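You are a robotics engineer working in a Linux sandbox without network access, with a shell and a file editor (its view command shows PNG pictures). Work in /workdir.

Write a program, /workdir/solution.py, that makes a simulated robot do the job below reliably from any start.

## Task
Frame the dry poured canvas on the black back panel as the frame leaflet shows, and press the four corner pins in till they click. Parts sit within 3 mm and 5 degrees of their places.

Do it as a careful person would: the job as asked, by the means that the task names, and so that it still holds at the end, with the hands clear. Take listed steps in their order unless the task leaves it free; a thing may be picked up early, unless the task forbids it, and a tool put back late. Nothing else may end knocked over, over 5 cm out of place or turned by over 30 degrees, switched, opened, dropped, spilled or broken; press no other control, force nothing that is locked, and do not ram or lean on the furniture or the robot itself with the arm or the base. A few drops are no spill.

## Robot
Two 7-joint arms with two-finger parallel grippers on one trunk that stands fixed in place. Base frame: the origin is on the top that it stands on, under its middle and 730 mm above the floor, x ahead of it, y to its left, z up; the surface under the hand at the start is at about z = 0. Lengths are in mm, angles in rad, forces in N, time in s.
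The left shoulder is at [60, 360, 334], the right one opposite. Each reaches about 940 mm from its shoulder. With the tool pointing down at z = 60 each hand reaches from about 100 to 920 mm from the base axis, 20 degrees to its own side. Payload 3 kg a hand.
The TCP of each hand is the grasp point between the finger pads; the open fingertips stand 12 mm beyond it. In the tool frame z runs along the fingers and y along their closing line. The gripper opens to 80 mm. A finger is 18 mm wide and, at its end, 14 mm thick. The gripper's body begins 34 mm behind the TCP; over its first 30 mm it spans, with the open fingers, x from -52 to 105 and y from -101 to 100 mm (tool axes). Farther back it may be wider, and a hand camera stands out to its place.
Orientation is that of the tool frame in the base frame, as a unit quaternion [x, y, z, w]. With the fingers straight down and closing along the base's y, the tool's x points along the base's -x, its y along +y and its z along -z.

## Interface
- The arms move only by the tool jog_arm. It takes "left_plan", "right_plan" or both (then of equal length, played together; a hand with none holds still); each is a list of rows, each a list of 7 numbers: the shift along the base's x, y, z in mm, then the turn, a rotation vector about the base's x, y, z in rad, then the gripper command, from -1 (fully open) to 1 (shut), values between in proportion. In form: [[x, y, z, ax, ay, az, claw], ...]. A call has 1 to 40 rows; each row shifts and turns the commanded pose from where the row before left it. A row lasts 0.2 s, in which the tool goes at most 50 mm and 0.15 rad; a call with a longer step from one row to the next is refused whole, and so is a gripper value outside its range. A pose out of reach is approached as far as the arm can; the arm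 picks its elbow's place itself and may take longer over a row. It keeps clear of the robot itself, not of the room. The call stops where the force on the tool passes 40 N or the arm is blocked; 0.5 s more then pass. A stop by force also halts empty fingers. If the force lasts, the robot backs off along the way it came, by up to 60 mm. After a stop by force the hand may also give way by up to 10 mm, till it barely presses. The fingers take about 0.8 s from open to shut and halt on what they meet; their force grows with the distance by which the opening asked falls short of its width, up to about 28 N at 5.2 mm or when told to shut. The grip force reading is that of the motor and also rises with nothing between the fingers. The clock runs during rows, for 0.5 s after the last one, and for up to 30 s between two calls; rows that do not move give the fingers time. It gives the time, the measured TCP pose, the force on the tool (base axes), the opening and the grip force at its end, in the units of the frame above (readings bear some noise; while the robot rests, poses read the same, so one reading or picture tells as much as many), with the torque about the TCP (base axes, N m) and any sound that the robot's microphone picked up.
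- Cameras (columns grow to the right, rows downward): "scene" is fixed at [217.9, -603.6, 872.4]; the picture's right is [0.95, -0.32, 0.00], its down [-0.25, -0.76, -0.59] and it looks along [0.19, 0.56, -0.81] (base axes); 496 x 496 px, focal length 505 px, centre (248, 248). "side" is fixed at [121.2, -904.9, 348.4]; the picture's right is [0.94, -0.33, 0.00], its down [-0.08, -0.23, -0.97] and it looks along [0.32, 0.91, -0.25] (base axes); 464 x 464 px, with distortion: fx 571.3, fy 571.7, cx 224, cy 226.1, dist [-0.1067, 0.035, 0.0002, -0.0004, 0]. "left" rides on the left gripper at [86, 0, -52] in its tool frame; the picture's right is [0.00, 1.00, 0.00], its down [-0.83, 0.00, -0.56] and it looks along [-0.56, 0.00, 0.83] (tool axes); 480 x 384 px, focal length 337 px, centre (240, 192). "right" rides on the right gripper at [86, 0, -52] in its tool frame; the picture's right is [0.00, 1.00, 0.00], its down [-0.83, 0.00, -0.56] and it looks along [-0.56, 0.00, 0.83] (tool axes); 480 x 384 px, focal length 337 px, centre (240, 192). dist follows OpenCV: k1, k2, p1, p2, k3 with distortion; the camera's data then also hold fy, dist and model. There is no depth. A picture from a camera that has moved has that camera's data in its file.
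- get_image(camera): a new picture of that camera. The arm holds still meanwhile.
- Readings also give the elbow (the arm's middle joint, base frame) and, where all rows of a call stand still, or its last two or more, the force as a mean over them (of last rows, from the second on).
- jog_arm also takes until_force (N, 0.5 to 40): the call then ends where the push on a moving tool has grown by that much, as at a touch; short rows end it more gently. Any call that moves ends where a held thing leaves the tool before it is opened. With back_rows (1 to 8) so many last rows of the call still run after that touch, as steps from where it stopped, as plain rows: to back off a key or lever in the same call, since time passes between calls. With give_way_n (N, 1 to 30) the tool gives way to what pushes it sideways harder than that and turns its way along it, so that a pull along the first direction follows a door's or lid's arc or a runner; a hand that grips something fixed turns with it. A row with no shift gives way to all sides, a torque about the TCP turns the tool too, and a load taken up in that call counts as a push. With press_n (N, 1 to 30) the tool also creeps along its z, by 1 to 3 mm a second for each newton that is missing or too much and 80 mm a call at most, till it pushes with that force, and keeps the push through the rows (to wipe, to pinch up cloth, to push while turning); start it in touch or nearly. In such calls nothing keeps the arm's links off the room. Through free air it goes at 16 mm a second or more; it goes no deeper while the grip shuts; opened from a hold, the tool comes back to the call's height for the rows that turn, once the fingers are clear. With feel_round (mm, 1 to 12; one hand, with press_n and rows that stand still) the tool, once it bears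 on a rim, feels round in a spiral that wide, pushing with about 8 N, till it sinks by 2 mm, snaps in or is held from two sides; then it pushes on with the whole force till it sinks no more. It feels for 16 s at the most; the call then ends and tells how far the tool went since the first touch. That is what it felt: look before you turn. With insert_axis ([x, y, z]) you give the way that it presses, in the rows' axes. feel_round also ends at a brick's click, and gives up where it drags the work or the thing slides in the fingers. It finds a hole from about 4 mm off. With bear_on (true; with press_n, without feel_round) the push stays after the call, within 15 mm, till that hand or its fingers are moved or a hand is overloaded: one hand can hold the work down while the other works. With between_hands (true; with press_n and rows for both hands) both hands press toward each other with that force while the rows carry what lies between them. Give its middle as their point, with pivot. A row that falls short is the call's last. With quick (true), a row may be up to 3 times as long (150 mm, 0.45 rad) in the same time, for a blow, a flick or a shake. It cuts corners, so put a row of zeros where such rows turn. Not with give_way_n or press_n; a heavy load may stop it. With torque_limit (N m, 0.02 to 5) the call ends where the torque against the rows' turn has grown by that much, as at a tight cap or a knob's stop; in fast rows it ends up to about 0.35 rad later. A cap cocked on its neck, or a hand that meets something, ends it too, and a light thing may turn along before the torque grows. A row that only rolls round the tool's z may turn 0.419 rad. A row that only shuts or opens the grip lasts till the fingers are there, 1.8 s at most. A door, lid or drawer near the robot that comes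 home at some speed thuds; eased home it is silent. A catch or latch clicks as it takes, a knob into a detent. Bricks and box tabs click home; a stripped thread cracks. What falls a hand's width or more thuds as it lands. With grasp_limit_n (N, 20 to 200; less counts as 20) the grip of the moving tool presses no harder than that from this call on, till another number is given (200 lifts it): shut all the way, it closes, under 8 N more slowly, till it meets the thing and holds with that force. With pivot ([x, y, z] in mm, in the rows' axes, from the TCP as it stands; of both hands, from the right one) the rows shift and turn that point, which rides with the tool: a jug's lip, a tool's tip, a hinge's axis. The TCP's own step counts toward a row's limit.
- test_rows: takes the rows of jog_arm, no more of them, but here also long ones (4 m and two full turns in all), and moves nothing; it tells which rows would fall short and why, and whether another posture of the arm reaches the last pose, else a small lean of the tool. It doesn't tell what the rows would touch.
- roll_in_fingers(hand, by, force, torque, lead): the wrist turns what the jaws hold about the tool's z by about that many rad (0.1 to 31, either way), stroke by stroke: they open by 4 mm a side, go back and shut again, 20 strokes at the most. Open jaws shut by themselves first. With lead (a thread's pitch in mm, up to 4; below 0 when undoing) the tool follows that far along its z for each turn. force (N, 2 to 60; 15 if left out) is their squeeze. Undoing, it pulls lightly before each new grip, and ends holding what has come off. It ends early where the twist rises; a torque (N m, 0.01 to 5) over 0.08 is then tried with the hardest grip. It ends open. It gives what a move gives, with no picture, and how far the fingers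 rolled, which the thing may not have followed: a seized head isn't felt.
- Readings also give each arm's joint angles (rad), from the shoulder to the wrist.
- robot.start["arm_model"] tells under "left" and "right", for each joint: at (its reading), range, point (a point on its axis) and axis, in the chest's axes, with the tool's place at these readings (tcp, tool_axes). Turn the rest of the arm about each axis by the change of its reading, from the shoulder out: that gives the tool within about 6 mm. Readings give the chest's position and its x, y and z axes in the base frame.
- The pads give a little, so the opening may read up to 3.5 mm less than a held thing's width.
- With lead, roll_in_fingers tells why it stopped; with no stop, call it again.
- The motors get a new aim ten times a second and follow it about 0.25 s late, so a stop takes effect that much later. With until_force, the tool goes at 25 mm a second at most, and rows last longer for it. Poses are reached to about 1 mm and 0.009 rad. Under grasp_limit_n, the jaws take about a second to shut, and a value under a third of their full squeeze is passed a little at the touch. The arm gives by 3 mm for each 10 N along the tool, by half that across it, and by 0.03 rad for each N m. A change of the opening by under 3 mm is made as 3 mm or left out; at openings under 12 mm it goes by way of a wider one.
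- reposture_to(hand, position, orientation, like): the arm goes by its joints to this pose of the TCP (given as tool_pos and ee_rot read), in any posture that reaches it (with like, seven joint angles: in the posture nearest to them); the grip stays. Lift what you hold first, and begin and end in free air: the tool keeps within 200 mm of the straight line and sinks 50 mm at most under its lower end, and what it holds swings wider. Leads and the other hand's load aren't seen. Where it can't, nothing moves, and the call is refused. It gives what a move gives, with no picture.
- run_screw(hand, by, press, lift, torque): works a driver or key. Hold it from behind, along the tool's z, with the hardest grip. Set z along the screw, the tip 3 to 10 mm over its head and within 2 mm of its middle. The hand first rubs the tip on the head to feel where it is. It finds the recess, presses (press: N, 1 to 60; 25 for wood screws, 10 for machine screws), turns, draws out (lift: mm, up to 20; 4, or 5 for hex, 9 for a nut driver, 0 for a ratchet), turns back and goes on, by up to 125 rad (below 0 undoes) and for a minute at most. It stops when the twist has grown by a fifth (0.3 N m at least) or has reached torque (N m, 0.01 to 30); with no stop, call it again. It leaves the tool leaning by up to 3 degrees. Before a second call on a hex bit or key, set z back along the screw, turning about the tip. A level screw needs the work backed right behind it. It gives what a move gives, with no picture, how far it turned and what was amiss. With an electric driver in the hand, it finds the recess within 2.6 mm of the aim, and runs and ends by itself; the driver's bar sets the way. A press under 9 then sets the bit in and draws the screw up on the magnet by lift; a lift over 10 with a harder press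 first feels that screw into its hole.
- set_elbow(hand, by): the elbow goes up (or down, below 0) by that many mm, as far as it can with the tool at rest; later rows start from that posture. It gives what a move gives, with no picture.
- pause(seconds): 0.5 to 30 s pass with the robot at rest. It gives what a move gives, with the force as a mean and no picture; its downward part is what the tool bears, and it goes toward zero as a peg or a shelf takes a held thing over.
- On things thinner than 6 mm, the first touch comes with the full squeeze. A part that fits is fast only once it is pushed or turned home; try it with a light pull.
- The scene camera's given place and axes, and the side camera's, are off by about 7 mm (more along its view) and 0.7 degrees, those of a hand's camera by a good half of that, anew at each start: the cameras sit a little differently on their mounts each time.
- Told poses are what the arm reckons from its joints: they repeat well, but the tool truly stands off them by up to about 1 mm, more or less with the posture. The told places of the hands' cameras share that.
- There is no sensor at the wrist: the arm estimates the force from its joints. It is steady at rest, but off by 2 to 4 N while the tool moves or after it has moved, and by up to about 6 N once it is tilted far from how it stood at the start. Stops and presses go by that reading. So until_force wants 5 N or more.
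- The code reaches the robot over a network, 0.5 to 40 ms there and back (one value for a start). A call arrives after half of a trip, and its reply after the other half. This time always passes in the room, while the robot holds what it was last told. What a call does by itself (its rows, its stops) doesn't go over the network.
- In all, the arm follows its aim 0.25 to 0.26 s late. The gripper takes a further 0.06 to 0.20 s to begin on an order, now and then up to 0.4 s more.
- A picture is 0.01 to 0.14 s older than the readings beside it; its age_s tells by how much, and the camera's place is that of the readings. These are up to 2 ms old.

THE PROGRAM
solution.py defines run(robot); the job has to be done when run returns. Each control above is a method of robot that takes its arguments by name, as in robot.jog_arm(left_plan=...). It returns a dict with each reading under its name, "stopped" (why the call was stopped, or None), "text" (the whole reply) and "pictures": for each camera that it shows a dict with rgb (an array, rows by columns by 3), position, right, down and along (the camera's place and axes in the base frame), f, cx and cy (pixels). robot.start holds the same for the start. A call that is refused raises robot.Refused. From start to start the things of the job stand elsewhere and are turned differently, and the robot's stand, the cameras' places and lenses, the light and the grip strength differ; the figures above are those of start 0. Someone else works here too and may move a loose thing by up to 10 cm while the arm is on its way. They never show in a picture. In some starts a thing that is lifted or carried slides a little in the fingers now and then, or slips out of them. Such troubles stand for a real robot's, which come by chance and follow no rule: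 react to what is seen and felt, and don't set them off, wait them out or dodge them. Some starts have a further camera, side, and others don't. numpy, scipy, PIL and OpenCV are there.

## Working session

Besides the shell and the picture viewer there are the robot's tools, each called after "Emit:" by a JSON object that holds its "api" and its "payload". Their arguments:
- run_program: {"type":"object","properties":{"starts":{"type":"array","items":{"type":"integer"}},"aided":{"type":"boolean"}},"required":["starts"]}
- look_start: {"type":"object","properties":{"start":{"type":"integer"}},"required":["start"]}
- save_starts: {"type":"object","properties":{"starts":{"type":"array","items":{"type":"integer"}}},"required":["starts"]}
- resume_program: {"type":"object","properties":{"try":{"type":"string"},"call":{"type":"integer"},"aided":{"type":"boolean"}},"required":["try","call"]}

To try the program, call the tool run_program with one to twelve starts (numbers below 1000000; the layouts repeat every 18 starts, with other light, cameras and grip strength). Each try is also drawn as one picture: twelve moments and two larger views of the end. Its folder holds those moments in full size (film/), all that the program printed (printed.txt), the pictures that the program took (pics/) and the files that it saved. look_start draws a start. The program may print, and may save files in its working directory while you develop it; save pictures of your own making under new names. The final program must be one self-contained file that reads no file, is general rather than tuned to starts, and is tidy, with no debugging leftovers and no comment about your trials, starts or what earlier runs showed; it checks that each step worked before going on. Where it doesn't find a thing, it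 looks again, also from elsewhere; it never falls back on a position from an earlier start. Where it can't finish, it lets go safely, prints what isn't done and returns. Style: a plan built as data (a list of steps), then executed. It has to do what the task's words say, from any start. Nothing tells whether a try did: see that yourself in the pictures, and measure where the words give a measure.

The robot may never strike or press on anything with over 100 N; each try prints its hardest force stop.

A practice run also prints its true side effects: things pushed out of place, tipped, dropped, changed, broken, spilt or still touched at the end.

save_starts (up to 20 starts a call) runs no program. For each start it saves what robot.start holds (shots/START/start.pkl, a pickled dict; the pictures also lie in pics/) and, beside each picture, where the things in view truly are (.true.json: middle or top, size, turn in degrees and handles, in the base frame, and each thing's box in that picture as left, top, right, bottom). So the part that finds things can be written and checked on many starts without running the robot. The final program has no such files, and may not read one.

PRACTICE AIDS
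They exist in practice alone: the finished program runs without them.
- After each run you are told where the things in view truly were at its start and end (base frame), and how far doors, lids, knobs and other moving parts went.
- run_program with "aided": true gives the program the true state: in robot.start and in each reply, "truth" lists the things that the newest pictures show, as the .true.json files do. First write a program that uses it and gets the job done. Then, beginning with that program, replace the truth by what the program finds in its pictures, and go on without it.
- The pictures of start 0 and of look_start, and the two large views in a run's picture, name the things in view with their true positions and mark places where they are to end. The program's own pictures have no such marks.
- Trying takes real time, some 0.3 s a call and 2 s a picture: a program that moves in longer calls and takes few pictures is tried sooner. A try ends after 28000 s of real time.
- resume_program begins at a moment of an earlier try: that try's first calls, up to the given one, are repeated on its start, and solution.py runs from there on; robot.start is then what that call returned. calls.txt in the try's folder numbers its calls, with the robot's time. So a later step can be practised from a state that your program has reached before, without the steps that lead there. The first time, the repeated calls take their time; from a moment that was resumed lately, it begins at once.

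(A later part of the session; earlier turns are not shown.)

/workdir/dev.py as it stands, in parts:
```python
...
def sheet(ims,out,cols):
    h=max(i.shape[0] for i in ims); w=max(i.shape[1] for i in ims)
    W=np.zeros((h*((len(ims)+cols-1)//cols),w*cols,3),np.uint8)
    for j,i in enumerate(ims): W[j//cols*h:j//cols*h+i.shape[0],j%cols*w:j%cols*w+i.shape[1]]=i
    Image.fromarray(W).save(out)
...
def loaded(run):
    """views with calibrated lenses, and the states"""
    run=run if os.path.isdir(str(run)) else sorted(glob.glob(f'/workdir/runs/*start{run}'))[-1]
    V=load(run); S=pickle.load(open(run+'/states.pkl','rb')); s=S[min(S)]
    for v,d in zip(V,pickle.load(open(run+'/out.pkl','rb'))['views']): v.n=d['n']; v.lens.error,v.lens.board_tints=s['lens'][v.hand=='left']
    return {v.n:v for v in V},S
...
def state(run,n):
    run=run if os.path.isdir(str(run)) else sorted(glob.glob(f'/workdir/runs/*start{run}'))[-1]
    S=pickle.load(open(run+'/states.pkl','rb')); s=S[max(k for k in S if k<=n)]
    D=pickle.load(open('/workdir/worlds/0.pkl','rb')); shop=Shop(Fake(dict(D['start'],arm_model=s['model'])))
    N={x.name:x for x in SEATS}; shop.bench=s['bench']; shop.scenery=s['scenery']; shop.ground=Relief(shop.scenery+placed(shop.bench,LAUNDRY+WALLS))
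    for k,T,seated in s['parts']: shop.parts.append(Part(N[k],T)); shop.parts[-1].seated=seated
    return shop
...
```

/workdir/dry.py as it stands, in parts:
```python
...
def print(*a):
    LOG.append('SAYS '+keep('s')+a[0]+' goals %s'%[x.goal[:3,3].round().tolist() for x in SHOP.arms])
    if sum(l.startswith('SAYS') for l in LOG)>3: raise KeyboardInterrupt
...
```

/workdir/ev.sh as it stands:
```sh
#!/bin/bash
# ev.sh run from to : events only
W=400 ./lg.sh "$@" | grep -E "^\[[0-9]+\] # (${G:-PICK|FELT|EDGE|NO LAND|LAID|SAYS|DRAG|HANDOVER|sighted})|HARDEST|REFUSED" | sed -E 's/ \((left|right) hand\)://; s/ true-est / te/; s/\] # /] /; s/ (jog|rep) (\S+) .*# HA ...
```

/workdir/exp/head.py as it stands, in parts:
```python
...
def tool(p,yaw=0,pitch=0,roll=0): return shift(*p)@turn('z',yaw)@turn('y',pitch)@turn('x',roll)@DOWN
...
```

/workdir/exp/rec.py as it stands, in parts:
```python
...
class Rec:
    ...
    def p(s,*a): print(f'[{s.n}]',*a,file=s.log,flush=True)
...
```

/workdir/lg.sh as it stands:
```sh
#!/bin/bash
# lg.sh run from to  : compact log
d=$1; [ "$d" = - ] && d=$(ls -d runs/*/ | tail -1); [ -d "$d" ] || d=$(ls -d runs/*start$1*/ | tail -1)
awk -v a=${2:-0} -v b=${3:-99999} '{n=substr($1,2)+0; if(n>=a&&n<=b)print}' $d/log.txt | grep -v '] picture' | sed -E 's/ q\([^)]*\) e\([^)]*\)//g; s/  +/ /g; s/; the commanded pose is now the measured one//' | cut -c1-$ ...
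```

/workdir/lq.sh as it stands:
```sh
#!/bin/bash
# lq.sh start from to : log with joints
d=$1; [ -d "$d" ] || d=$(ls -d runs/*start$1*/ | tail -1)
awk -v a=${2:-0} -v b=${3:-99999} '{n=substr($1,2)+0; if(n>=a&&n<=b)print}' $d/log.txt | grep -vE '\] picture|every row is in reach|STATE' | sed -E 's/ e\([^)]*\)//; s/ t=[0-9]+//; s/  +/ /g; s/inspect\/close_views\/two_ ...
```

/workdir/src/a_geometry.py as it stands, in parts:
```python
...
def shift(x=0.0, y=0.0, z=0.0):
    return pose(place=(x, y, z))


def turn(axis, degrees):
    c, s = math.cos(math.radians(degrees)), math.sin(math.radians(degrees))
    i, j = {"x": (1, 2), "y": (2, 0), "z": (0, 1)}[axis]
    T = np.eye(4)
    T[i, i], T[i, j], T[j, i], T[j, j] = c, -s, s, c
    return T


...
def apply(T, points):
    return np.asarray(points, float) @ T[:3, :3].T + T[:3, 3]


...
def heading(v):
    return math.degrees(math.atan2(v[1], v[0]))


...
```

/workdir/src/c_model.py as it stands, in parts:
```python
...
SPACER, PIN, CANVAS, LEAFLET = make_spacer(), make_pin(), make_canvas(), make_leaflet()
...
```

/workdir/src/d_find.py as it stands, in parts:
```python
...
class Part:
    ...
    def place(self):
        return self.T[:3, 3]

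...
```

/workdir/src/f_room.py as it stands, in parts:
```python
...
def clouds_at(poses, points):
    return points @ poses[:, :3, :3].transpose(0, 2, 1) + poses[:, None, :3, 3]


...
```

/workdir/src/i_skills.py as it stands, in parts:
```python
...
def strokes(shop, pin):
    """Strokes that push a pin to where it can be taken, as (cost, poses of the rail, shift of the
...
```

```bash
cd /workdir && export G='PICK|NO LAND|LAID|SAYS|DRAG|HANDOVER|END'; ./ev.sh 192; echo; ./ev.sh 191; echo; ./ev.sh 185
```

```text
[76] PICK spacer [-160.8 -258.3 19.7] R1.6(o16/p-25 k0 d0.4)
[118] PICK spacer [ 172.7 -284.4 9.5] R11.9(o-37/p0 k20 d8.0)
[145] HANDOVER True
[156] LAID [-179.3 -200. 12.4]
[171] PICK spacer [-179.3 -201.5 11.7] R1.7(o3/p15 k10 d0.2)
[259] DRAG sweep [ -10.1 -131. 17.6]
[259] DRAG swept False [ -10.1 -131. 17.6]
[259] DRAG sweep [ -10.1 -131. 17.6]
[259] DRAG swept False [ -10.1 -131. 17.6]
[259] DRAG pin [ -10.1 -131. 17.6] [array([-20., -1.]), array([-45., -3.]), array([-75., -5.])]
[266] SAYS Trying again: a pin has been moved.
[286] DRAG sweep [ -10.2 -130.9 17.5]
[286] DRAG swept False [ -10.2 -130.9 17.5]
[286] DRAG sweep [ -10.2 -130.9 17.5]
[286] DRAG swept False [ -10.2 -130.9 17.5]
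[286] DRAG pin [ -10.2 -130.9 17.5] [array([-20., -1.]), array([-45., -3.]), array([-75., -5.])]
[297] SAYS Trying again: a pin has been moved.
[323] DRAG sweep [ -10.3 -131. 17.2]
[323] DRAG swept False [ -10.3 -131. 17.2]
[323] DRAG sweep [ -10.3 -131. 17.2]
[323] DRAG swept False [ -10.3 -131. 17.2]
[323] DRAG pin [ -10.3 -131. 17.2] [array([-20., -1.]), array([-45., -3.]), array([-75., -5.])]
[331] SAYS Trying again: a pin has been moved.
[358] DRAG sweep [ -10. -131.2 17.1]
[358] DRAG swept False [ -10. -131.2 17.1]
[358] DRAG sweep [ -10. -131.2 17.1]
[358] DRAG swept False [ -10. -131.2 17.1]
[358] DRAG pin [ -10. -131.2 17.1] [array([-20., -1.]), array([-45., -3.]), array([-75., -5.])]
[370] SAYS Trying again: a pin has been moved.
[394] DRAG sweep [ -10.2 -131. 17.9]
[394] DRAG swept False [ -10.2 -131. 17.9]
[394] DRAG sweep [ -10.2 -131. 17.9]
[394] DRAG swept False [ -10.2 -131. 17.9]
[394] DRAG pin [ -10.2 -131. 17.9] [array([-20., -1.]), array([-45., -3.]), array([-75., -5.])]
[402] SAYS Trying again: a pin has been moved.
[485] DRAG sweep [ -10. -131. 17.7]
[485] DRAG swept False [ -10. -131. 17.7]
[485] DRAG sweep [ -10. -131. 17.7]
[485] DRAG swept False [ -10. -131. 17.7]
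[485] DRAG pin [ -10. -131. 17.7] [array([-20., -1.]), array([-45., -3.]), array([-75., -5.])]
[497] SAYS Trying again: a pin has been moved.
[529] DRAG sweep [ -10.3 -131.7 17. ]
[529] DRAG swept False [ -10.3 -131.7 17. ]
[529] DRAG sweep [ -10.3 -131.7 17. ]
[529] DRAG swept False [ -10.3 -131.7 17. ]
[529] DRAG pin [ -10.3 -131.7 17. ] [array([-20., -1.]), array([-45., -2.]), array([-75., -4.])]
[529] SAYS Trying again: there is no way to take a pin.
[541] DRAG sweep [ -10. -131.3 17.3]
[541] DRAG swept False [ -10. -131.3 17.3]
[541] DRAG sweep [ -10. -131.3 17.3]
[541] DRAG swept False [ -10. -131.3 17.3]
[541] DRAG pin [ -10. -131.3 17.3] [array([-20., -1.]), array([-45., -2.]), array([-75., -4.])]
[549] SAYS Trying again: a pin has been moved.
[549] END cpu 264 real 939

[75] PICK spacer [ -59.9 -279.7 24.3] L2.7(o37/p0 k0 d0.3)
[125] PICK spacer [-114.6 -279.7 24.4] L5.8(o59/p-30 k0 d0.2)
[219] DRAG sweep [ -71.1 -118.8 17. ]
[219] DRAG swept False [ -71.1 -118.8 17. ]
[219] DRAG sweep [ -71.1 -118.8 17. ]
[219] DRAG swept False [ -71.1 -118.8 17. ]
[219] DRAG pin [ -71.1 -118.8 17. ] []
[219] SAYS Trying again: there is no way to take a pin.
[230] DRAG sweep [ -72. -118.3 17.2]
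[230] DRAG swept False [ -72. -118.3 17.2]
[230] DRAG sweep [ -72. -118.3 17.2]
[230] DRAG swept False [ -72. -118.3 17.2]
[230] DRAG pin [ -72. -118.3 17.2] [array([-18., 9.]), array([-41., 19.]), array([-14., 14.])]
[241] SAYS Trying again: a pin has been moved.
[267] DRAG sweep [-162.1 -239.8 5.2]
[284] PICK lower rail [ -0.5 281.4 28.7] L0.8(o58/p-40 k0 d4.0)
[318] LAID [ 30.9 273.9 29.3]
[329] DRAG swept True [-170.1 -173.2 5.6]
[343] DRAG sweep [ -71.2 -119.2 17.2]
[343] DRAG swept False [ -71.2 -119.2 17.2]
[343] DRAG sweep [ -71.2 -119.2 17.2]
[343] DRAG swept False [ -71.2 -119.2 17.2]
[343] DRAG pin [ -71.2 -119.2 17.2] []
[343] SAYS Trying again: there is no way to take a pin.
[355] DRAG sweep [ -72. -118.3 17.2]
[355] DRAG swept False [ -72. -118.3 17.2]
[355] DRAG sweep [ -72. -118.3 17.2]
[355] DRAG swept False [ -72. -118.3 17.2]
[355] DRAG pin [ -72. -118.3 17.2] [array([-18., 9.]), array([-41., 19.]), array([-14., 14.])]
[385] PICK pin [ -86.8 -115.4 17. ] R7.5(l0E k10 d4.0)
[410] LAID [119.8 174.7 18.1]
[424] PICK lower rail [ -0.1 165.6 28.8] L1.4(o-3/p-18 k0 d0.6)
[471] PICK lower rail [ 32.6 274.1 28.7] R1.9(o-24/p0 k0 d0.7)
[518] PICK upper rail [ -0.3 223.5 28.7] L1.4(o20/p-18 k0 d0.3)
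[538] NO LANDING
[547] LAID [-29.5 174.5 28.6]
[556] PICK upper rail [-29.1 175.1 28.7] L1.4(o20/p-18 k0 d0.3)
[587] SAYS Trying again: a upper rail does not go into its seat.
[598] LAID [ 29.1 249.9 28.8]
[607] PICK upper rail [ 29.4 250. 28.6] L1.5(o56/p-10 k0 d0.3)
[637] SAYS Trying again: a upper rail does not go into its seat.
[648] LAID [-29.5 174.4 29. ]
[661] PICK upper rail [-28.2 173.6 28.4] R1.4(o24/p0 k0 d0.5)
[665] SAYS Trying again: a upper rail has been moved.
[692] PICK upper rail [-28. 173.6 28.3] R1.5(o-27/p-10 k0 d0.4)
[750] PICK upper rail [ 0.4 338.5 28.2] R2.0(o-27/p-10 k0 d0.4)
[781] SAYS Trying again: a upper rail does not go into its seat.
[793] LAID [-30.4 174.9 28.2]
[802] PICK upper rail [-30.3 174.8 28.5] R1.5(o27/p15 k0 d0.3)
[866] PICK pin [ 75.9 -160.6 38.7] R1.1(l80 k0 d0.0)
[924] SAYS Trying again: a pin is not where it was.
[924] END cpu 280 real 1564

[73] PICK spacer [ -58.9 -280.5 24.5] L1.1(o0/p0 k0 d0.1)
[114] PICK spacer [ -81.1 -133. 24.6] L1.3(o-40/p-10 k0 d0.3)
[201] DRAG sweep [-167.3 -300.9 4.7]
[216] PICK lower rail [-115.2 188. 28.8] L1.0(o-56/p25 k0 d4.0)
[248] LAID [ 0.1 199.5 28.8]
[257] SAYS Trying again: a pin is not where it was.
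[278] PICK pin [124.3 36.1 20.9] R5.6(l0 k10 d4.0)
[297] SAYS Trying again: the right arm stopped short (stopped the held thing left the tool).
[327] PICK pin [122.2 55.5 20.9] R6.5(l0 k20 d4.0)
[358] LAID [119.6 175.4 17.5]
[372] PICK lower rail [ -0.3 200. 28.8] L1.2(o27/p10 k0 d0.5)
[415] PICK lower rail [ 38.4 277.4 28.7] L1.6(o-27/p-10 k0 d0.9)
[472] PICK upper rail [-95.3 125.9 28.6] L1.2(o38/p-10 k0 d0.3)
[521] PICK upper rail [-50.8 339.3 28.8] R1.6(o-27/p-10 k0 d0.4)
[565] SAYS Trying again: a pin is not where it was.
[578] PICK pin [-144.4 72. 15.4] R5.9(l0f k10 d4.0)
[607] LAID [-60.5 175. 17.2]
[618] PICK pin [-60. 175.1 17.3] L3.3(l52 k0 d0.1)
[628] SAYS Trying again: the left arm stopped short (stopped in row 4 the held thing left the tool).
[655] PICK pin [-62.4 172. 17.9] R3.1(l32 k0 d1.1)
[668] SAYS Trying again: the right arm stopped short (stopped the held thing left the tool).
[690] PICK pin [-13.5 194.2 17.4] L1.2(l39 k0 d0.2)
[701] reposture_to seat/pass_to/swing REFUSED it found no way there; nothing moved [268. 44. 151.] [ 0.7 0. 0. 2.7 1.1 1. -2.6]
[730] PICK pin [116.9 178.5 17.5] L5.2(l0E k0 d4.0)
[740] SAYS Trying again: the left arm stopped short (stopped in row 4 the held thing left the tool).
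[765] PICK pin [116.9 178.6 16.9] R5.4(l12 k0 d4.0)
[789] LAID [ 60.1 175.5 17. ]
[802] PICK pin [ 60.1 176. 17.5] L2.2(l39 k10 d0.3)
[840] SAYS Trying again: a pin is not where it was.
[851] PICK pin [-119.7 -162.8 17.4] L6.5(l0E k0 d4.0)
[874] LAID [ 89.7 200.1 17.8]
[882] PICK pin [ 90.7 199.9 17.2] L1.5(l39 k0 d0.5)
[929] DRAG sweep [-200.7 -272.3 4.9]
[929] DRAG swept False [-200.7 -272.3 4.9]
[929] DRAG pin [-200.7 -272.3 4.9] [array([28., 36.]), array([23., 71.]), array([12., 16.])]
[929] SAYS Trying again: there is no way to take a pin.
[929] END cpu 317 real 1463
```

```bash
cd /workdir && cat dev.py | head -80; ls runs/034_start195/ runs/034_start195/film | head -40; ./ev.sh 195 | cut -c1-120 | head -30
```

```text
import pickle, glob, sys, os, time
for f in sorted(glob.glob('/workdir/src/[a-y]_*.py')):
    exec(compile(open(f).read(), f, 'exec'))
from PIL import Image
np.set_printoptions(precision=1,suppress=True,linewidth=200)
def overlay(view, items, scale=2, crop=None, boxes=()):
    im=cv2.resize(view.rgb.astype(np.uint8),None,fx=scale,fy=scale,interpolation=cv2.INTER_CUBIC)
    allp=[]
    for shape,T in items:
        at,px,n,_=view.drawn(shape,T,boxes); allp.append(px)
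        for p in px: cv2.circle(im,tuple(np.round(((p+0.5)*scale-0.5)*16).astype(int)),12,(0,255,255),-1,cv2.LINE_AA,4)
    if crop is not None:
        c=np.concatenate(allp); c=(c.min(0)+c.max(0))/2*scale if len(c) else view.centre*scale
        im=cv2.getRectSubPix(im,crop,tuple(map(float,c)))
    return im[::-1,::-1]
def sheet(ims,out,cols):
    h=max(i.shape[0] for i in ims); w=max(i.shape[1] for i in ims)
    W=np.zeros((h*((len(ims)+cols-1)//cols),w*cols,3),np.uint8)
    for j,i in enumerate(ims): W[j//cols*h:j//cols*h+i.shape[0],j%cols*w:j%cols*w+i.shape[1]]=i
    Image.fromarray(W).save(out)
def load(run):
    D=pickle.load(open(run+'/out.pkl','rb')); V=[]; L={'left':Lens(),'right':Lens()}
    for v in D['views']:
        h=v['hand']; s=v['state']; T=pose(Rotation.from_quat(s[h+'_ee_rot']).as_matrix(),s[h+'_tool_pos'])
        w=View(v['pic'],L[h],finger_blinds(T,s[h+'_gripper_width'])); w.tool=T; w.tag=v['tag']; w.truth=v['truth']; w.state=s; w.hand=h; V.append(w)
    return V
def truths(V):
    return list({(t['name'],*t['centre']):t for v in V for t in v.truth}.values())
NAMES={'spacer':'canvas spacer','lower rail':'lower frame rail','upper rail':'upper frame rail','pin':'corner pin','canvas':'dry poured canvas'}
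class Fake:
    def __init__(s,start): s.start=start
def world(n):
    D=pickle.load(open(f'/workdir/worlds/{n}.pkl','rb')); shop=Shop(Fake(D['start'])); shop.bench=D['bench']; shop.furnish(placed(D['leaflet'],LEAFLET.boxes))
    S={s.name:s for s in SEATS}; shop.parts=[Part(S[k],T) for k,T in D['parts']]; return shop
def loaded(run):
    """views with calibrated lenses, and the states"""
    run=run if os.path.isdir(str(run)) else sorted(glob.glob(f'/workdir/runs/*start{run}'))[-1]
    V=load(run); S=pickle.load(open(run+'/states.pkl','rb')); s=S[min(S)]
    for v,d in zip(V,pickle.load(open(run+'/out.pkl','rb'))['views']): v.n=d['n']; v.lens.error,v.lens.board_tints=s['lens'][v.hand=='left']
    return {v.n:v for v in V},S
def deg(T): return untwist(T)*[1,1,1,57.3,57.3,57.3]
def state(run,n):
    run=run if os.path.isdir(str(run)) else sorted(glob.glob(f'/workdir/runs/*start{run}'))[-1]
    S=pickle.load(open(run+'/states.pkl','rb')); s=S[max(k for k in S if k<=n)]
    D=pickle.load(open('/workdir/worlds/0.pkl','rb')); shop=Shop(Fake(dict(D['start'],arm_model=s['model'])))
    N={x.name:x for x in SEATS}; shop.bench=s['bench']; shop.scenery=s['scenery']; shop.ground=Relief(shop.scenery+placed(shop.bench,LAUNDRY+WALLS))
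    for k,T,seated in s['parts']: shop.parts.append(Part(N[k],T)); shop.parts[-1].seated=seated
    return shop
def desc(p):
    G=p.square; skew=math.degrees(np.linalg.norm(step_between(G,p.grip)[3:]))
    if p.part.shape is PIN: d='l%d%s'%(round(math.degrees(math.asin(-G[2,2]))),'' if G[2,0]<1e-6 else 'f')+('E' if abs(G[2,1])>.5 else 's' if apply(G,(0,0,8))[2]<12 else '')
    else: d='o%d/p%d'%(apply(G,(0,0,12))[0],round(math.degrees(math.asin(G[0,2]))))
    return '%s%.1f(%s k%d d%.1f)'%(p.arm.name[0].upper(),p.cost,d,round(skew),p.detour)
runs/034_start195/:
calls.txt
film
film.png
log.txt
out.pkl
pics
printed.txt
solution.py
states.pkl

runs/034_start195/film:
00_0s.png
01_23s.png
02_57s.png
03_109s.png
04_158s.png
05_197s.png
06_285s.png
07_363s.png
08_504s.png
09_627s.png
10_833s.png
11_920s.png
[62] sighted canvas 0.84 [ 59.4 -279.7 50.5] up 1.00 level 0
[62] sighted upper rail 0.96 [ 1. 222.9 28.7] up 1.00 level 0
[62] sighted upper rail 0.93 [ 0.9 339.1 29. ] up 1.00 level 0
[62] sighted lower rail 0.90 [ 1.1 280.7 28.5] up 1.00 level 0
[62] sighted lower rail 0.87 [ 20.7 173.8 28.6] up 1.00 level 0
[62] sighted spacer 0.88 [-115.4 -279.8 24.3] up 1.00 level 0
[62] sighted spacer 0.85 [ -60.4 -279.6 24.5] up 1.00 level 0
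[62] sighted pin 0.92 [-130.1 -119.2 17.6] up 0.11 level 0
[62] sighted pin 0.90 [-183.1 -267.5 5.7] up 0.11 level 0
[62] sighted pin 0.89 [ -80.5 -385.3 12.3] up 0.45 level 0
[62] sighted pin 0.82 [135.2 -35.1 18.8] up 0.05 level 0
[72] PICK spacer [ -61.1 -280. 24.2] L1.1(o0/p0 k0 d0.1)
[92] FELT spacer True [] end [-0.1 0.2 3.7] depth 3.0
[113] PICK spacer [-115.8 -279.5 24.2] L5.3(o59/p-30 k0 d0.3)
[136] FELT spacer True [] end [ 0.3 -0.6 3.8] depth 3.0
[209] DRAG sweep [-183.4 -266.5 5.3]
[224] PICK lower rail [ 20.8 173.7 28.6] L1.8(o38/p-25 k0 d4.0)
[243] SAYS Trying again: the left arm stopped short (out of reach).
[246] SAYS Trying again: the left arm stopped short (out of reach).
[259] LAID [-29.9 174.5 34.9]
[272] DRAG sweep [-183.7 -266.6 5.1]
[287] PICK lower rail [ 1.4 280.7 28.9] L2.0(o39/p-30 k0 d4.0)
[307] SAYS Trying again: the left arm stopped short (out of reach).
[321] LAID [-29.7 274.1 32.2]
[334] DRAG sweep [-183.5 -266.4 5.2]
[349] sighted lower rail 0.89 [ 0.7 274. 28.7] up 1.00 level 0
[349] SAYS Trying again: a lower rail is not where it was.
[363] DRAG sweep [-183.7 -266.5 5.2]
[378] PICK lower rail [ 0.8 273.7 28.6] L3.3(o38/p-25 k0 d4.0)
[397] SAYS Trying again: the left arm stopped short (out of reach).
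```

```bash
cd /workdir && mkdir -p v && rm -f v/a.png && cat > /tmp/a.py <<'E'
import sys; sys.path.insert(0,'/workdir')
from dev import *
V,S=loaded(195)
ims=[cv2.resize(V[n].rgb,None,fx=1.3,fy=1.3)[::-1,::-1] for n in (234,242)]
ims.append(cv2.resize(np.array(Image.open('runs/034_start195/film/05_197s.png').convert('RGB')),(624,499)))
ims.append(cv2.resize(np.array(Image.open('runs/034_start195/film/06_285s.png').convert('RGB')),(624,499)))
sheet(ims,'v/a.png',2)
E
python3 /tmp/a.py; grep -n "^\[24[0-3]\]" runs/034_start195/log.txt | cut -c1-200
```

```text
283:[240] rep free_pins/free_one/sweep/pass_to/swing  t=359 L0 p(269.9 -372.1 99.2) F(10.7 9.6 -0.5) w26.1 q(1.2 1.1 0.1 1.0 0.1 1.2 -2.1) e(163 60 414) 
284:[241] jog free_pins/free_one/sweep/pass_to  t=360 L1 p(265.8 -376.7 99.8) F(11.9 10.2 -1.9) w28.7 q(1.2 1.1 0.1 1.0 0.1 1.2 -2.1) e(162 61 419) 
285:[242] picture 43 free_pins/free_one/sweep/look_at_load left
286:[242] # look_at_load lower rail 0.23 [ 0.5  1.6 -1.7 -0.  -2.4 -2.1] true-est [ 7.9 10.6  7.3] tilt 7
287:[243] jog free_pins/free_one/sweep  t=363 L10 p(274.7 -379.0 75.5) F(26.7 -3.5 2.8) w27.3 q(1.2 1.1 0.1 1.0 0.1 1.1 -2.1) e(166 59 404) 
288:[243] # SAYS Trying again: the left arm stopped short (out of reach).
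```

View /workdir/v/a.png

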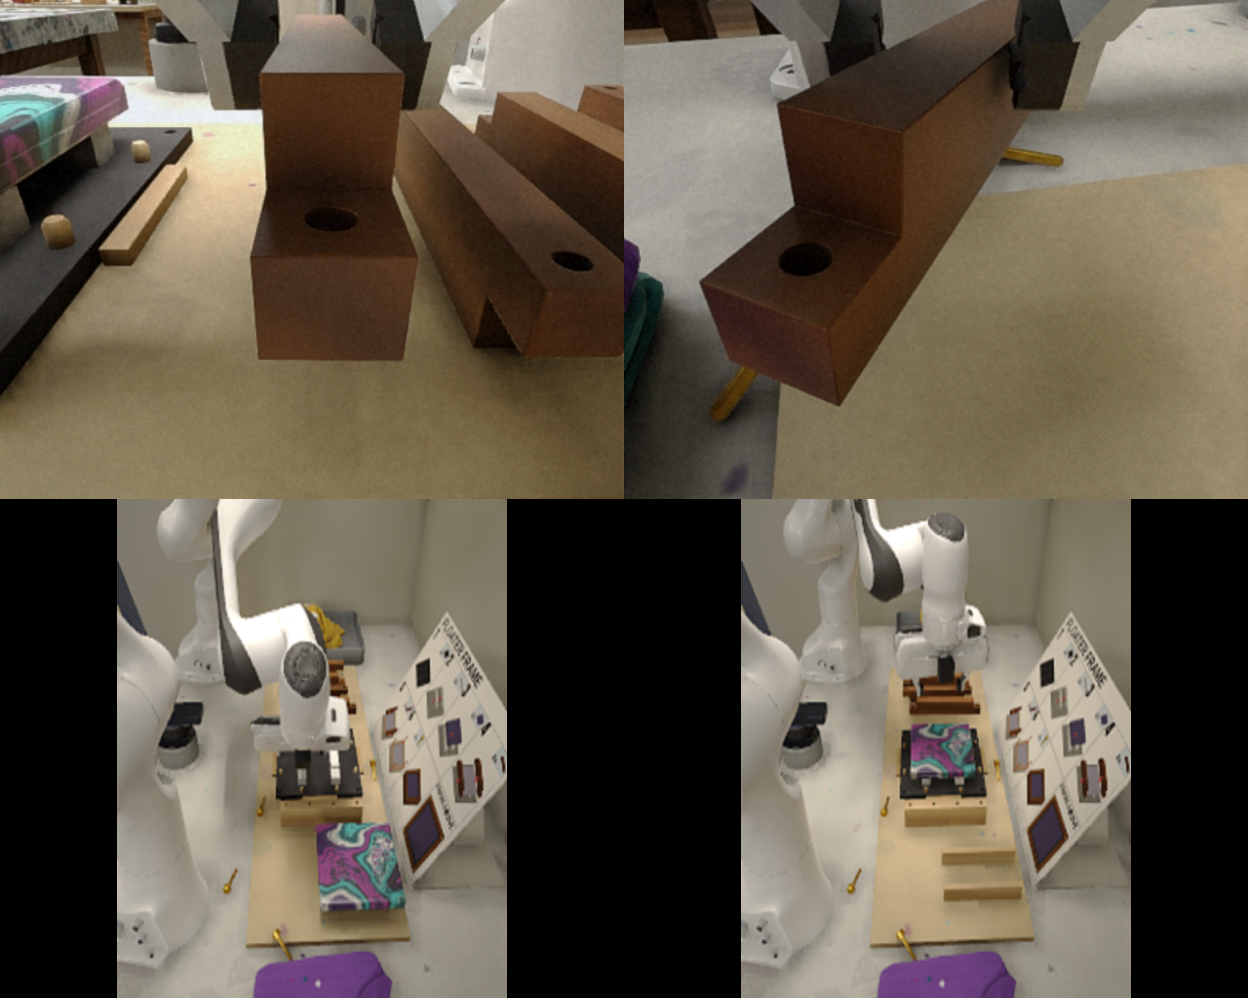

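```bash
cd /workdir && cat > /tmp/a.py <<'E'
import sys; sys.path.insert(0,'/workdir')
from dev import *
V,S=loaded(195)
shop=state(195,230)
print(shop.bench[:3,3],heading(shop.bench[:3,0]))
for n in (234,242):
    v=V[n]; print(v.tool[:3,3], v.tool[:3,:3].round(2).tolist())
    for t in v.truth:
        if 'rail' in t['name'] or 'pin' in t['name']: print(t)
pin=[p for p in shop.parts if p.shape is PIN and p.place[1]<-200 and p.place[0]<230][0]
print(pin.place)
for c,poses,way in strokes(shop,pin)[:6]:
    cl=clouds_at(poses,LOWER_RAIL.skin)
    r=np.linalg.norm(cl[...,:2]-[60,-360],axis=2)
    print(round(c,1),way,poses[0][:3,3],poses[0][:3,0],r.min(1))
E
python3 /tmp/a.py
```

```text
[353.4 -52.4  -0. ] 0.21000709229718964
[417.1 121.7  82.7] [[0.91, -0.01, -0.42], [-0.0, -1.0, 0.01], [-0.42, -0.0, -0.91]]
{'name': 'lower frame rail', 'centre': [373.0, 122.0, 66.0], 'size': [200.0, 20.0, 34.0], 'yaw': -1.0, 'tilt': 0, 'foot_top_z': [49.0, 83.0]}
{'name': 'upper frame rail', 'centre': [353.0, 171.0, 29.0], 'size': [200.0, 20.0, 34.0], 'yaw': 0.0, 'tilt': 0, 'foot_top_z': [12.0, 46.0]}
{'name': 'lower frame rail', 'centre': [353.0, 229.0, 29.0], 'size': [200.0, 20.0, 34.0], 'yaw': 0.0, 'tilt': 0, 'foot_top_z': [12.0, 46.0]}
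{'name': 'upper frame rail', 'centre': [353.0, 287.0, 29.0], 'size': [200.0, 20.0, 34.0], 'yaw': 0.0, 'tilt': 0, 'foot_top_z': [12.0, 46.0]}
{'name': 'corner pin', 'centre': [273.0, -438.0, 12.0], 'size': [15.0, 15.0, 49.0], 'yaw': -81.0, 'tilt': 65, 'foot_top_z': [-7.0, 31.0]}
{'name': 'corner pin', 'centre': [223.0, -172.0, 17.0], 'size': [15.0, 15.0, 49.0], 'yaw': 148.0, 'tilt': 83, 'foot_top_z': [6.0, 29.0]}
{'name': 'corner pin', 'centre': [170.0, -319.0, 5.0], 'size': [15.0, 15.0, 49.0], 'yaw': -17.0, 'tilt': 83, 'foot_top_z': [-6.0, 17.0]}
{'name': 'corner pin', 'centre': [489.0, -87.0, 17.0], 'size': [15.0, 15.0, 49.0], 'yaw': -26.0, 'tilt': 83, 'foot_top_z': [6.0, 29.0]}
[ 265.8 -376.7   99.8] [[0.97, -0.18, -0.18], [-0.18, -0.98, 0.02], [-0.18, 0.01, -0.98]]
{'name': 'lower frame rail', 'centre': [237.0, -359.0, 78.0], 'size': [200.0, 20.0, 34.0], 'yaw': -33.0, 'tilt': 7, 'foot_top_z': [48.0, 108.0]}
{'name': 'upper frame rail', 'centre': [353.0, 171.0, 29.0], 'size': [200.0, 20.0, 34.0], 'yaw': 0.0, 'tilt': 0, 'foot_top_z': [12.0, 46.0]}
{'name': 'lower frame rail', 'centre': [353.0, 229.0, 29.0], 'size': [200.0, 20.0, 34.0], 'yaw': 0.0, 'tilt': 0, 'foot_top_z': [12.0, 46.0]}
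{'name': 'upper frame rail', 'centre': [353.0, 287.0, 29.0], 'size': [200.0, 20.0, 34.0], 'yaw': 0.0, 'tilt': 0, 'foot_top_z': [12.0, 46.0]}
{'name': 'corner pin', 'centre': [273.0, -438.0, 12.0], 'size': [15.0, 15.0, 49.0], 'yaw': -81.0, 'tilt': 65, 'foot_top_z': [-7.0, 31.0]}
{'name': 'corner pin', 'centre': [223.0, -172.0, 17.0], 'size': [15.0, 15.0, 49.0], 'yaw': 148.0, 'tilt': 83, 'foot_top_z': [6.0, 29.0]}
{'name': 'corner pin', 'centre': [170.0, -319.0, 5.0], 'size': [15.0, 15.0, 49.0], 'yaw': -17.0, 'tilt': 83, 'foot_top_z': [-6.0, 17.0]}
{'name': 'corner pin', 'centre': [489.0, -87.0, 17.0], 'size': [15.0, 15.0, 49.0], 'yaw': -26.0, 'tilt': 83, 'foot_top_z': [6.0, 29.0]}
[ 171.3 -320.5    5.7]
8.0 [ 22.6 128.    0. ] [ 227.1 -372.    42.7] [-1.   0.2 -0.2] [ 70.   74.4  83.2  95.1 109.1 124.4 140.8 157.7]
8.7 [  0. 250.   0.] [ 230.2 -361.6   64. ] [-0.9  0.  -0.5] [ 81.9  82.3  86.5  94.6 105.8 119.2 134.1 150.1 166.9 184.3 202.1 220.2 238.5 257. ]
8.9 [-44.5 122.2   0. ] [ 236.  -338.8   50.6] [-0.9 -0.3 -0.3] [ 83.8  78.8  78.1  78.5  82.9  91.4 102.9 116.6]
8.9 [ 22.6 128.    0. ] [ 227.2 -372.    50.6] [-0.9  0.2 -0.3] [ 72.5  76.9  85.4  97.  110.7 125.9 142.1 158.9]
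8.9 [-43.4 246.2   0. ] [ 233.2 -350.8   64. ] [-0.9 -0.2 -0.5] [ 84.6  83.9  84.3  88.5  96.6 107.7 121.  135.9 151.9 168.7 186.  203.8 221.9 240.2]
9.1 [  0. 190.   0.] [ 230.2 -361.6   64. ] [-0.9  0.  -0.5] [ 81.9  82.3  86.4  94.4 105.5 118.8 133.6 149.5 166.2 183.4 201.1]
```

```bash
cd /workdir && cat > /tmp/a.py <<'E'
import sys; sys.path.insert(0,'/workdir')
from dev import *
for run in (195,181,185,191):
    V,S=loaded(run)
    shop=state(run,230); col=shop.right.chain.shoulder[:2]
    print(run,col)
    for n,v in V.items():
        if 'sweep/look_at_load' in v.tag:
            t=min((t for t in v.truth if 'lower' in t['name']),key=lambda t:math.dist(t['centre'],v.tool[:3,3]))
            best=[]
            for s in (1,-1):
                T=shift(*t['centre'])@turn('z',t['yaw'])@turn('y',s*t['tilt'])
                P=apply(T,LOWER_RAIL.skin); r=np.linalg.norm(P[:,:2]-col,axis=1); k=r.argmin()
                best.append((round(r[k]),round(heading(P[k,:2]-col)),round(P[k,2])))
            print(n,t['centre'],t['yaw'],t['tilt'],'tool yaw',round(heading(v.tool[:3,0])),'w',v.state[v.hand+'_gripper_width'],'F',v.state[v.hand+'_contact_force'],best)
E
python3 /tmp/a.py; ./lq.sh 195 450 458;  ./lq.sh 181 238 262 | cut -c1-150
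```

```text
195 [  60.  -359.8]
242 [237.0, -359.0, 78.0] -33.0 7 tool yaw -11 w 28.7 F [11.9, 10.2, -1.9] [(99, 29, 73), (100, 28, 66)]
306 [253.0, -372.0, 84.0] -21.0 3 tool yaw 169 w 23.4 F [37.6, -1.9, 4.9] [(96, 9, 72), (97, 8, 79)]
396 [238.0, -359.0, 78.0] -32.0 7 tool yaw -11 w 27.9 F [13.1, 11.7, -2.7] [(98, 28, 73), (99, 27, 66)]
512 [238.0, -358.0, 78.0] -32.0 7 tool yaw -10 w 28.2 F [12.6, 9.3, -0.8] [(99, 28, 73), (100, 27, 66)]
181 [  60.  -359.8]
255 [229.0, -455.0, 64.0] 180.0 10 tool yaw -180 w 19.8 F [0.3, -1.8, -2.6] [(111, -50, 47), (109, -52, 65)]
259 [233.0, -396.0, 59.0] -180.0 16 tool yaw -180 w 19.9 F [2.7, -3.7, -5.8] [(81, -19, 31), (77, -20, 70)]
323 [252.0, -440.0, 80.0] 180.0 20 tool yaw 179 w 19.8 F [1.7, -1.3, -2.2] [(121, -36, 46), (116, -37, 98)]
327 [252.0, -269.0, 81.0] 180.0 19 tool yaw 180 w 19.8 F [0.2, -2.2, -2.1] [(127, 40, 48), (122, 41, 97)]
185 [  60.  -359.8]
232 [266.0, -375.0, 94.0] -170.0 28 tool yaw 11 w 19.8 F [1.3, 0.7, -0.8] [(119, -10, 47), (112, -11, 126)]
237 [224.0, -149.0, 95.0] -170.0 28 tool yaw 11 w 19.8 F [0.9, -0.2, -2.2] [(202, 67, 48), (197, 69, 127)]
191 [  60.  -359.8]
301 [217.0, -269.0, 92.0] 9.0 31 tool yaw -170 w 19.8 F [3.1, 4.0, 3.4] [(93, 45, 129), (100, 42, 40)]
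305 [201.0, -197.0, 94.0] 11.0 28 tool yaw -168 w 19.8 F [-0.2, 0.4, -0.2] [(143, 70, 126), (147, 68, 47)]
[450] # look_at_load lower rail 0.47 [ 0. -0. 0.4 0. 0.4 -0. ] te[-0.9 0.5 -0.8] tilt 0
[451] jog free_pins/free_one/sweep/pass_to L4 p(374.3 222.9 133.3) F(0.5 1.7 -2.9) w19.8 q(0.3 0.0 0.0 2.6 0.2 1.0 0.2) 
[452] rep free_pins/free_one/sweep/pass_to/swing L0 p(492.9 7.0 165.0) F(-0.2 2.7 -4.5) w19.8 q(0.6 0.4 0.0 1.9 0.2 1.2 0.5) 
[453] rep free_pins/free_one/sweep/pass_to/swing L0 p(463.5 -222.8 178.6) F(0.8 2.4 -0.8) w19.8 q(0.9 0.8 0.1 1.2 0.2 1.4 0.8) 
[454] rep free_pins/free_one/sweep/pass_to/swing L0 p(304.7 -376.9 179.8) F(-1.4 0.2 -0.5) w19.8 q(1.2 1.2 0.1 0.5 0.1 1.6 1.0) 
[455] jog free_pins/free_one/sweep/pass_to L1 p(304.9 -376.8 180.0) F(-0.8 0.0 -0.8) w19.8 q(1.2 1.2 0.1 0.5 0.1 1.6 1.0) 
[456] rep free_pins/free_one/sweep/pass_to/swing L0 p(290.6 -376.8 126.0) F(5.7 2.3 -0.6) w20.0 q(1.2 1.2 0.0 0.7 0.2 1.4 1.0) stopped: the force on the tool passed its l
[456] # SAYS Trying again: the left arm stopped short (stopped: the force on the tool passed its limit at 40 N (the readings are from after the stop)
[457] jog free_pins/recover L4 p(287.6 -377.1 143.6) F(0.5 4.0 -5.4) w19.8 q(1.2 1.1 0.0 0.7 0.2 1.4 1.0) 
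[238] # inspect lower rail 0.89 [ 0.7 0.8 -0.1 -0.2 0.1 0. ] te[0.4 0.1 0.4] tilt 0 at [ 66.3 155.9 28.6] misfit 248.7
[238] # PICK lower rail [ 66.3 155.9 28.6] R2.5(o40/p-40 k0 d4.0)
[239] jog free_pins/free_one/sweep/take/set_gap R3 p(338.8 133.3 152.5) F(0.9 -2.1 -1.2) w36.1 q(1.1 0.3 0.0 2.2 -0.4 0.7 1.8) 
[240] rep free_pins/free_one/sweep/take/pass_to/swing R0 p(372.4 116.0 80.2) F(0.8 -1.4 -0.3) w36.1 q(1.1 0.5 0.0 2.1 -1.2 0.8 -0.8) 
[241] jog free_pins/free_one/sweep/take/pass_to R1 p(372.2 116.1 80.5) F(1.1 -1.3 -0.3) w36.1 q(1.1 0.5 0.0 2.1 -1.2 0.8 -0.8) 
[242] # last_look lower rail 0.83 [ 0.2 -0.2 -0. 0. 0. -0. ] te[ 0.5 -0.2 0.3] tilt 0
[243] jog free_pins/free_one/sweep/take R2 p(372.4 116.7 64.8) F(1.3 -1.3 1.4) w36.1 q(1.1 0.5 0.0 2.1 -1.2 0.8 -0.7) 
[244] jog free_pins/free_one/sweep/take/touch {'until_force': 8} R7 p(372.5 116.6 46.6) F(1.0 -1.2 1.5) w36.1 q(1.1 0.6 0.0 2.1 -1.2 0.7 -0.7) 
[245] jog free_pins/free_one/sweep/take/set_gap R3 p(372.5 116.8 46.7) F(1.0 -1.1 1.6) w19.8 q(1.1 0.6 0.0 2.1 -1.2 0.7 -0.7) 
[246] jog free_pins/free_one/sweep/take R4 p(372.5 116.0 58.5) F(0.3 -1.6 -1.2) w19.8 q(1.1 0.6 0.0 2.1 -1.2 0.8 -0.7) 
[247] jog free_pins/free_one/sweep/take R4 p(372.6 115.9 83.2) F(0.2 -2.2 -0.6) w19.8 q(1.1 0.5 0.0 2.1 -1.2 0.8 -0.8) 
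[248] # look_at_load lower rail 0.47 [ 0.9 0.2 0.4 -0.3 0.1 0.1] te[ 1.2 -0.8 0.3] tilt 0
[249] jog free_pins/free_one/sweep/pass_to R2 p(372.5 116.1 107.9) F(-0.5 -0.8 -1.0) w19.8 q(1.1 0.4 0.1 2.1 -1.1 0.8 -0.8) 
[250] rep free_pins/free_one/sweep/pass_to/swing R0 p(474.1 -245.2 130.9) F(-0.2 -1.8 -3.0) w19.8 q(0.4 0.2 0.0 2.4 -0.6 0.9 -0.5) 
[251] rep free_pins/free_one/sweep/pass_to/swing R0 p(323.8 -455.1 139.1) F(1.4 -0.1 -3.1) w19.8 q(-0.2 -0.1 -0.0 2.7 -0.2 1.0 -0.1) 
[252] jog free_pins/free_one/sweep/pass_to R1 p(324.0 -454.6 139.5) F(0.7 -0.3 -3.1) w19.8 q(-0.2 -0.1 -0.0 2.7 -0.2 1.0 -0.2) 
[253] rep free_pins/free_one/sweep/pass_to/swing R0 p(273.7 -454.8 89.1) F(0.6 -1.8 -2.8) w19.8 q(-0.3 -0.1 -0.1 2.9 -0.2 0.8 -0.1) 
[254] jog free_pins/free_one/sweep/pass_to R1 p(273.6 -455.0 89.9) F(0.3 -1.8 -2.6) w19.8 q(-0.3 -0.1 -0.1 2.9 -0.2 0.8 -0.1) 
[255] # look_at_load lower rail 0.47 [-0.4 -0.4 -0.5 0.6 -0.4 0.1] te[-1. -0.1 -0.4] tilt 10
[256] jog free_pins/free_one/sweep R10 p(274.8 -454.2 59.1) F(0.6 -1.2 -2.9) w19.8 q(-0.3 0.1 -0.1 2.9 -0.2 0.7 -0.1) 
[257] jog free_pins/free_one/sweep/touch {'until_force': 10} R40 p(276.7 -396.0 59.9) F(4.8 -3.0 -4.3) w19.8 q(-0.2 0.1 0.0 2.9 -0.1 0.7 -0.0) stopped
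[258] jog free_pins/free_one/sweep R6 p(275.0 -395.6 89.5) F(2.7 -3.7 -5.8) w19.9 q(-0.2 -0.1 0.0 2.9 -0.1 0.8 -0.1) 
[259] # look_at_load lower rail 0.48 [ 0.8 -0. -5. 0. -6.3 0.6] te[-0. 0. -0.1] tilt 16
[261] rep free_pins/free_one/sweep/lay_down/pass_to/swing R0 p(323.7 -395.6 139.1) F(0.7 -0.2 -3.5) w19.9 q(-0.2 -0.1 0.1 2.8 -0.1 1.0 -0.1) 
[262] jog free_pins/free_one/sweep/lay_down/pass_to R1 p(325.7 -396.1 139.7) F(0.8 -0.7 -3.2) w19.9 q(-0.2 -0.1 0.1 2.8 -0.1 1.1 -0.0) 
```

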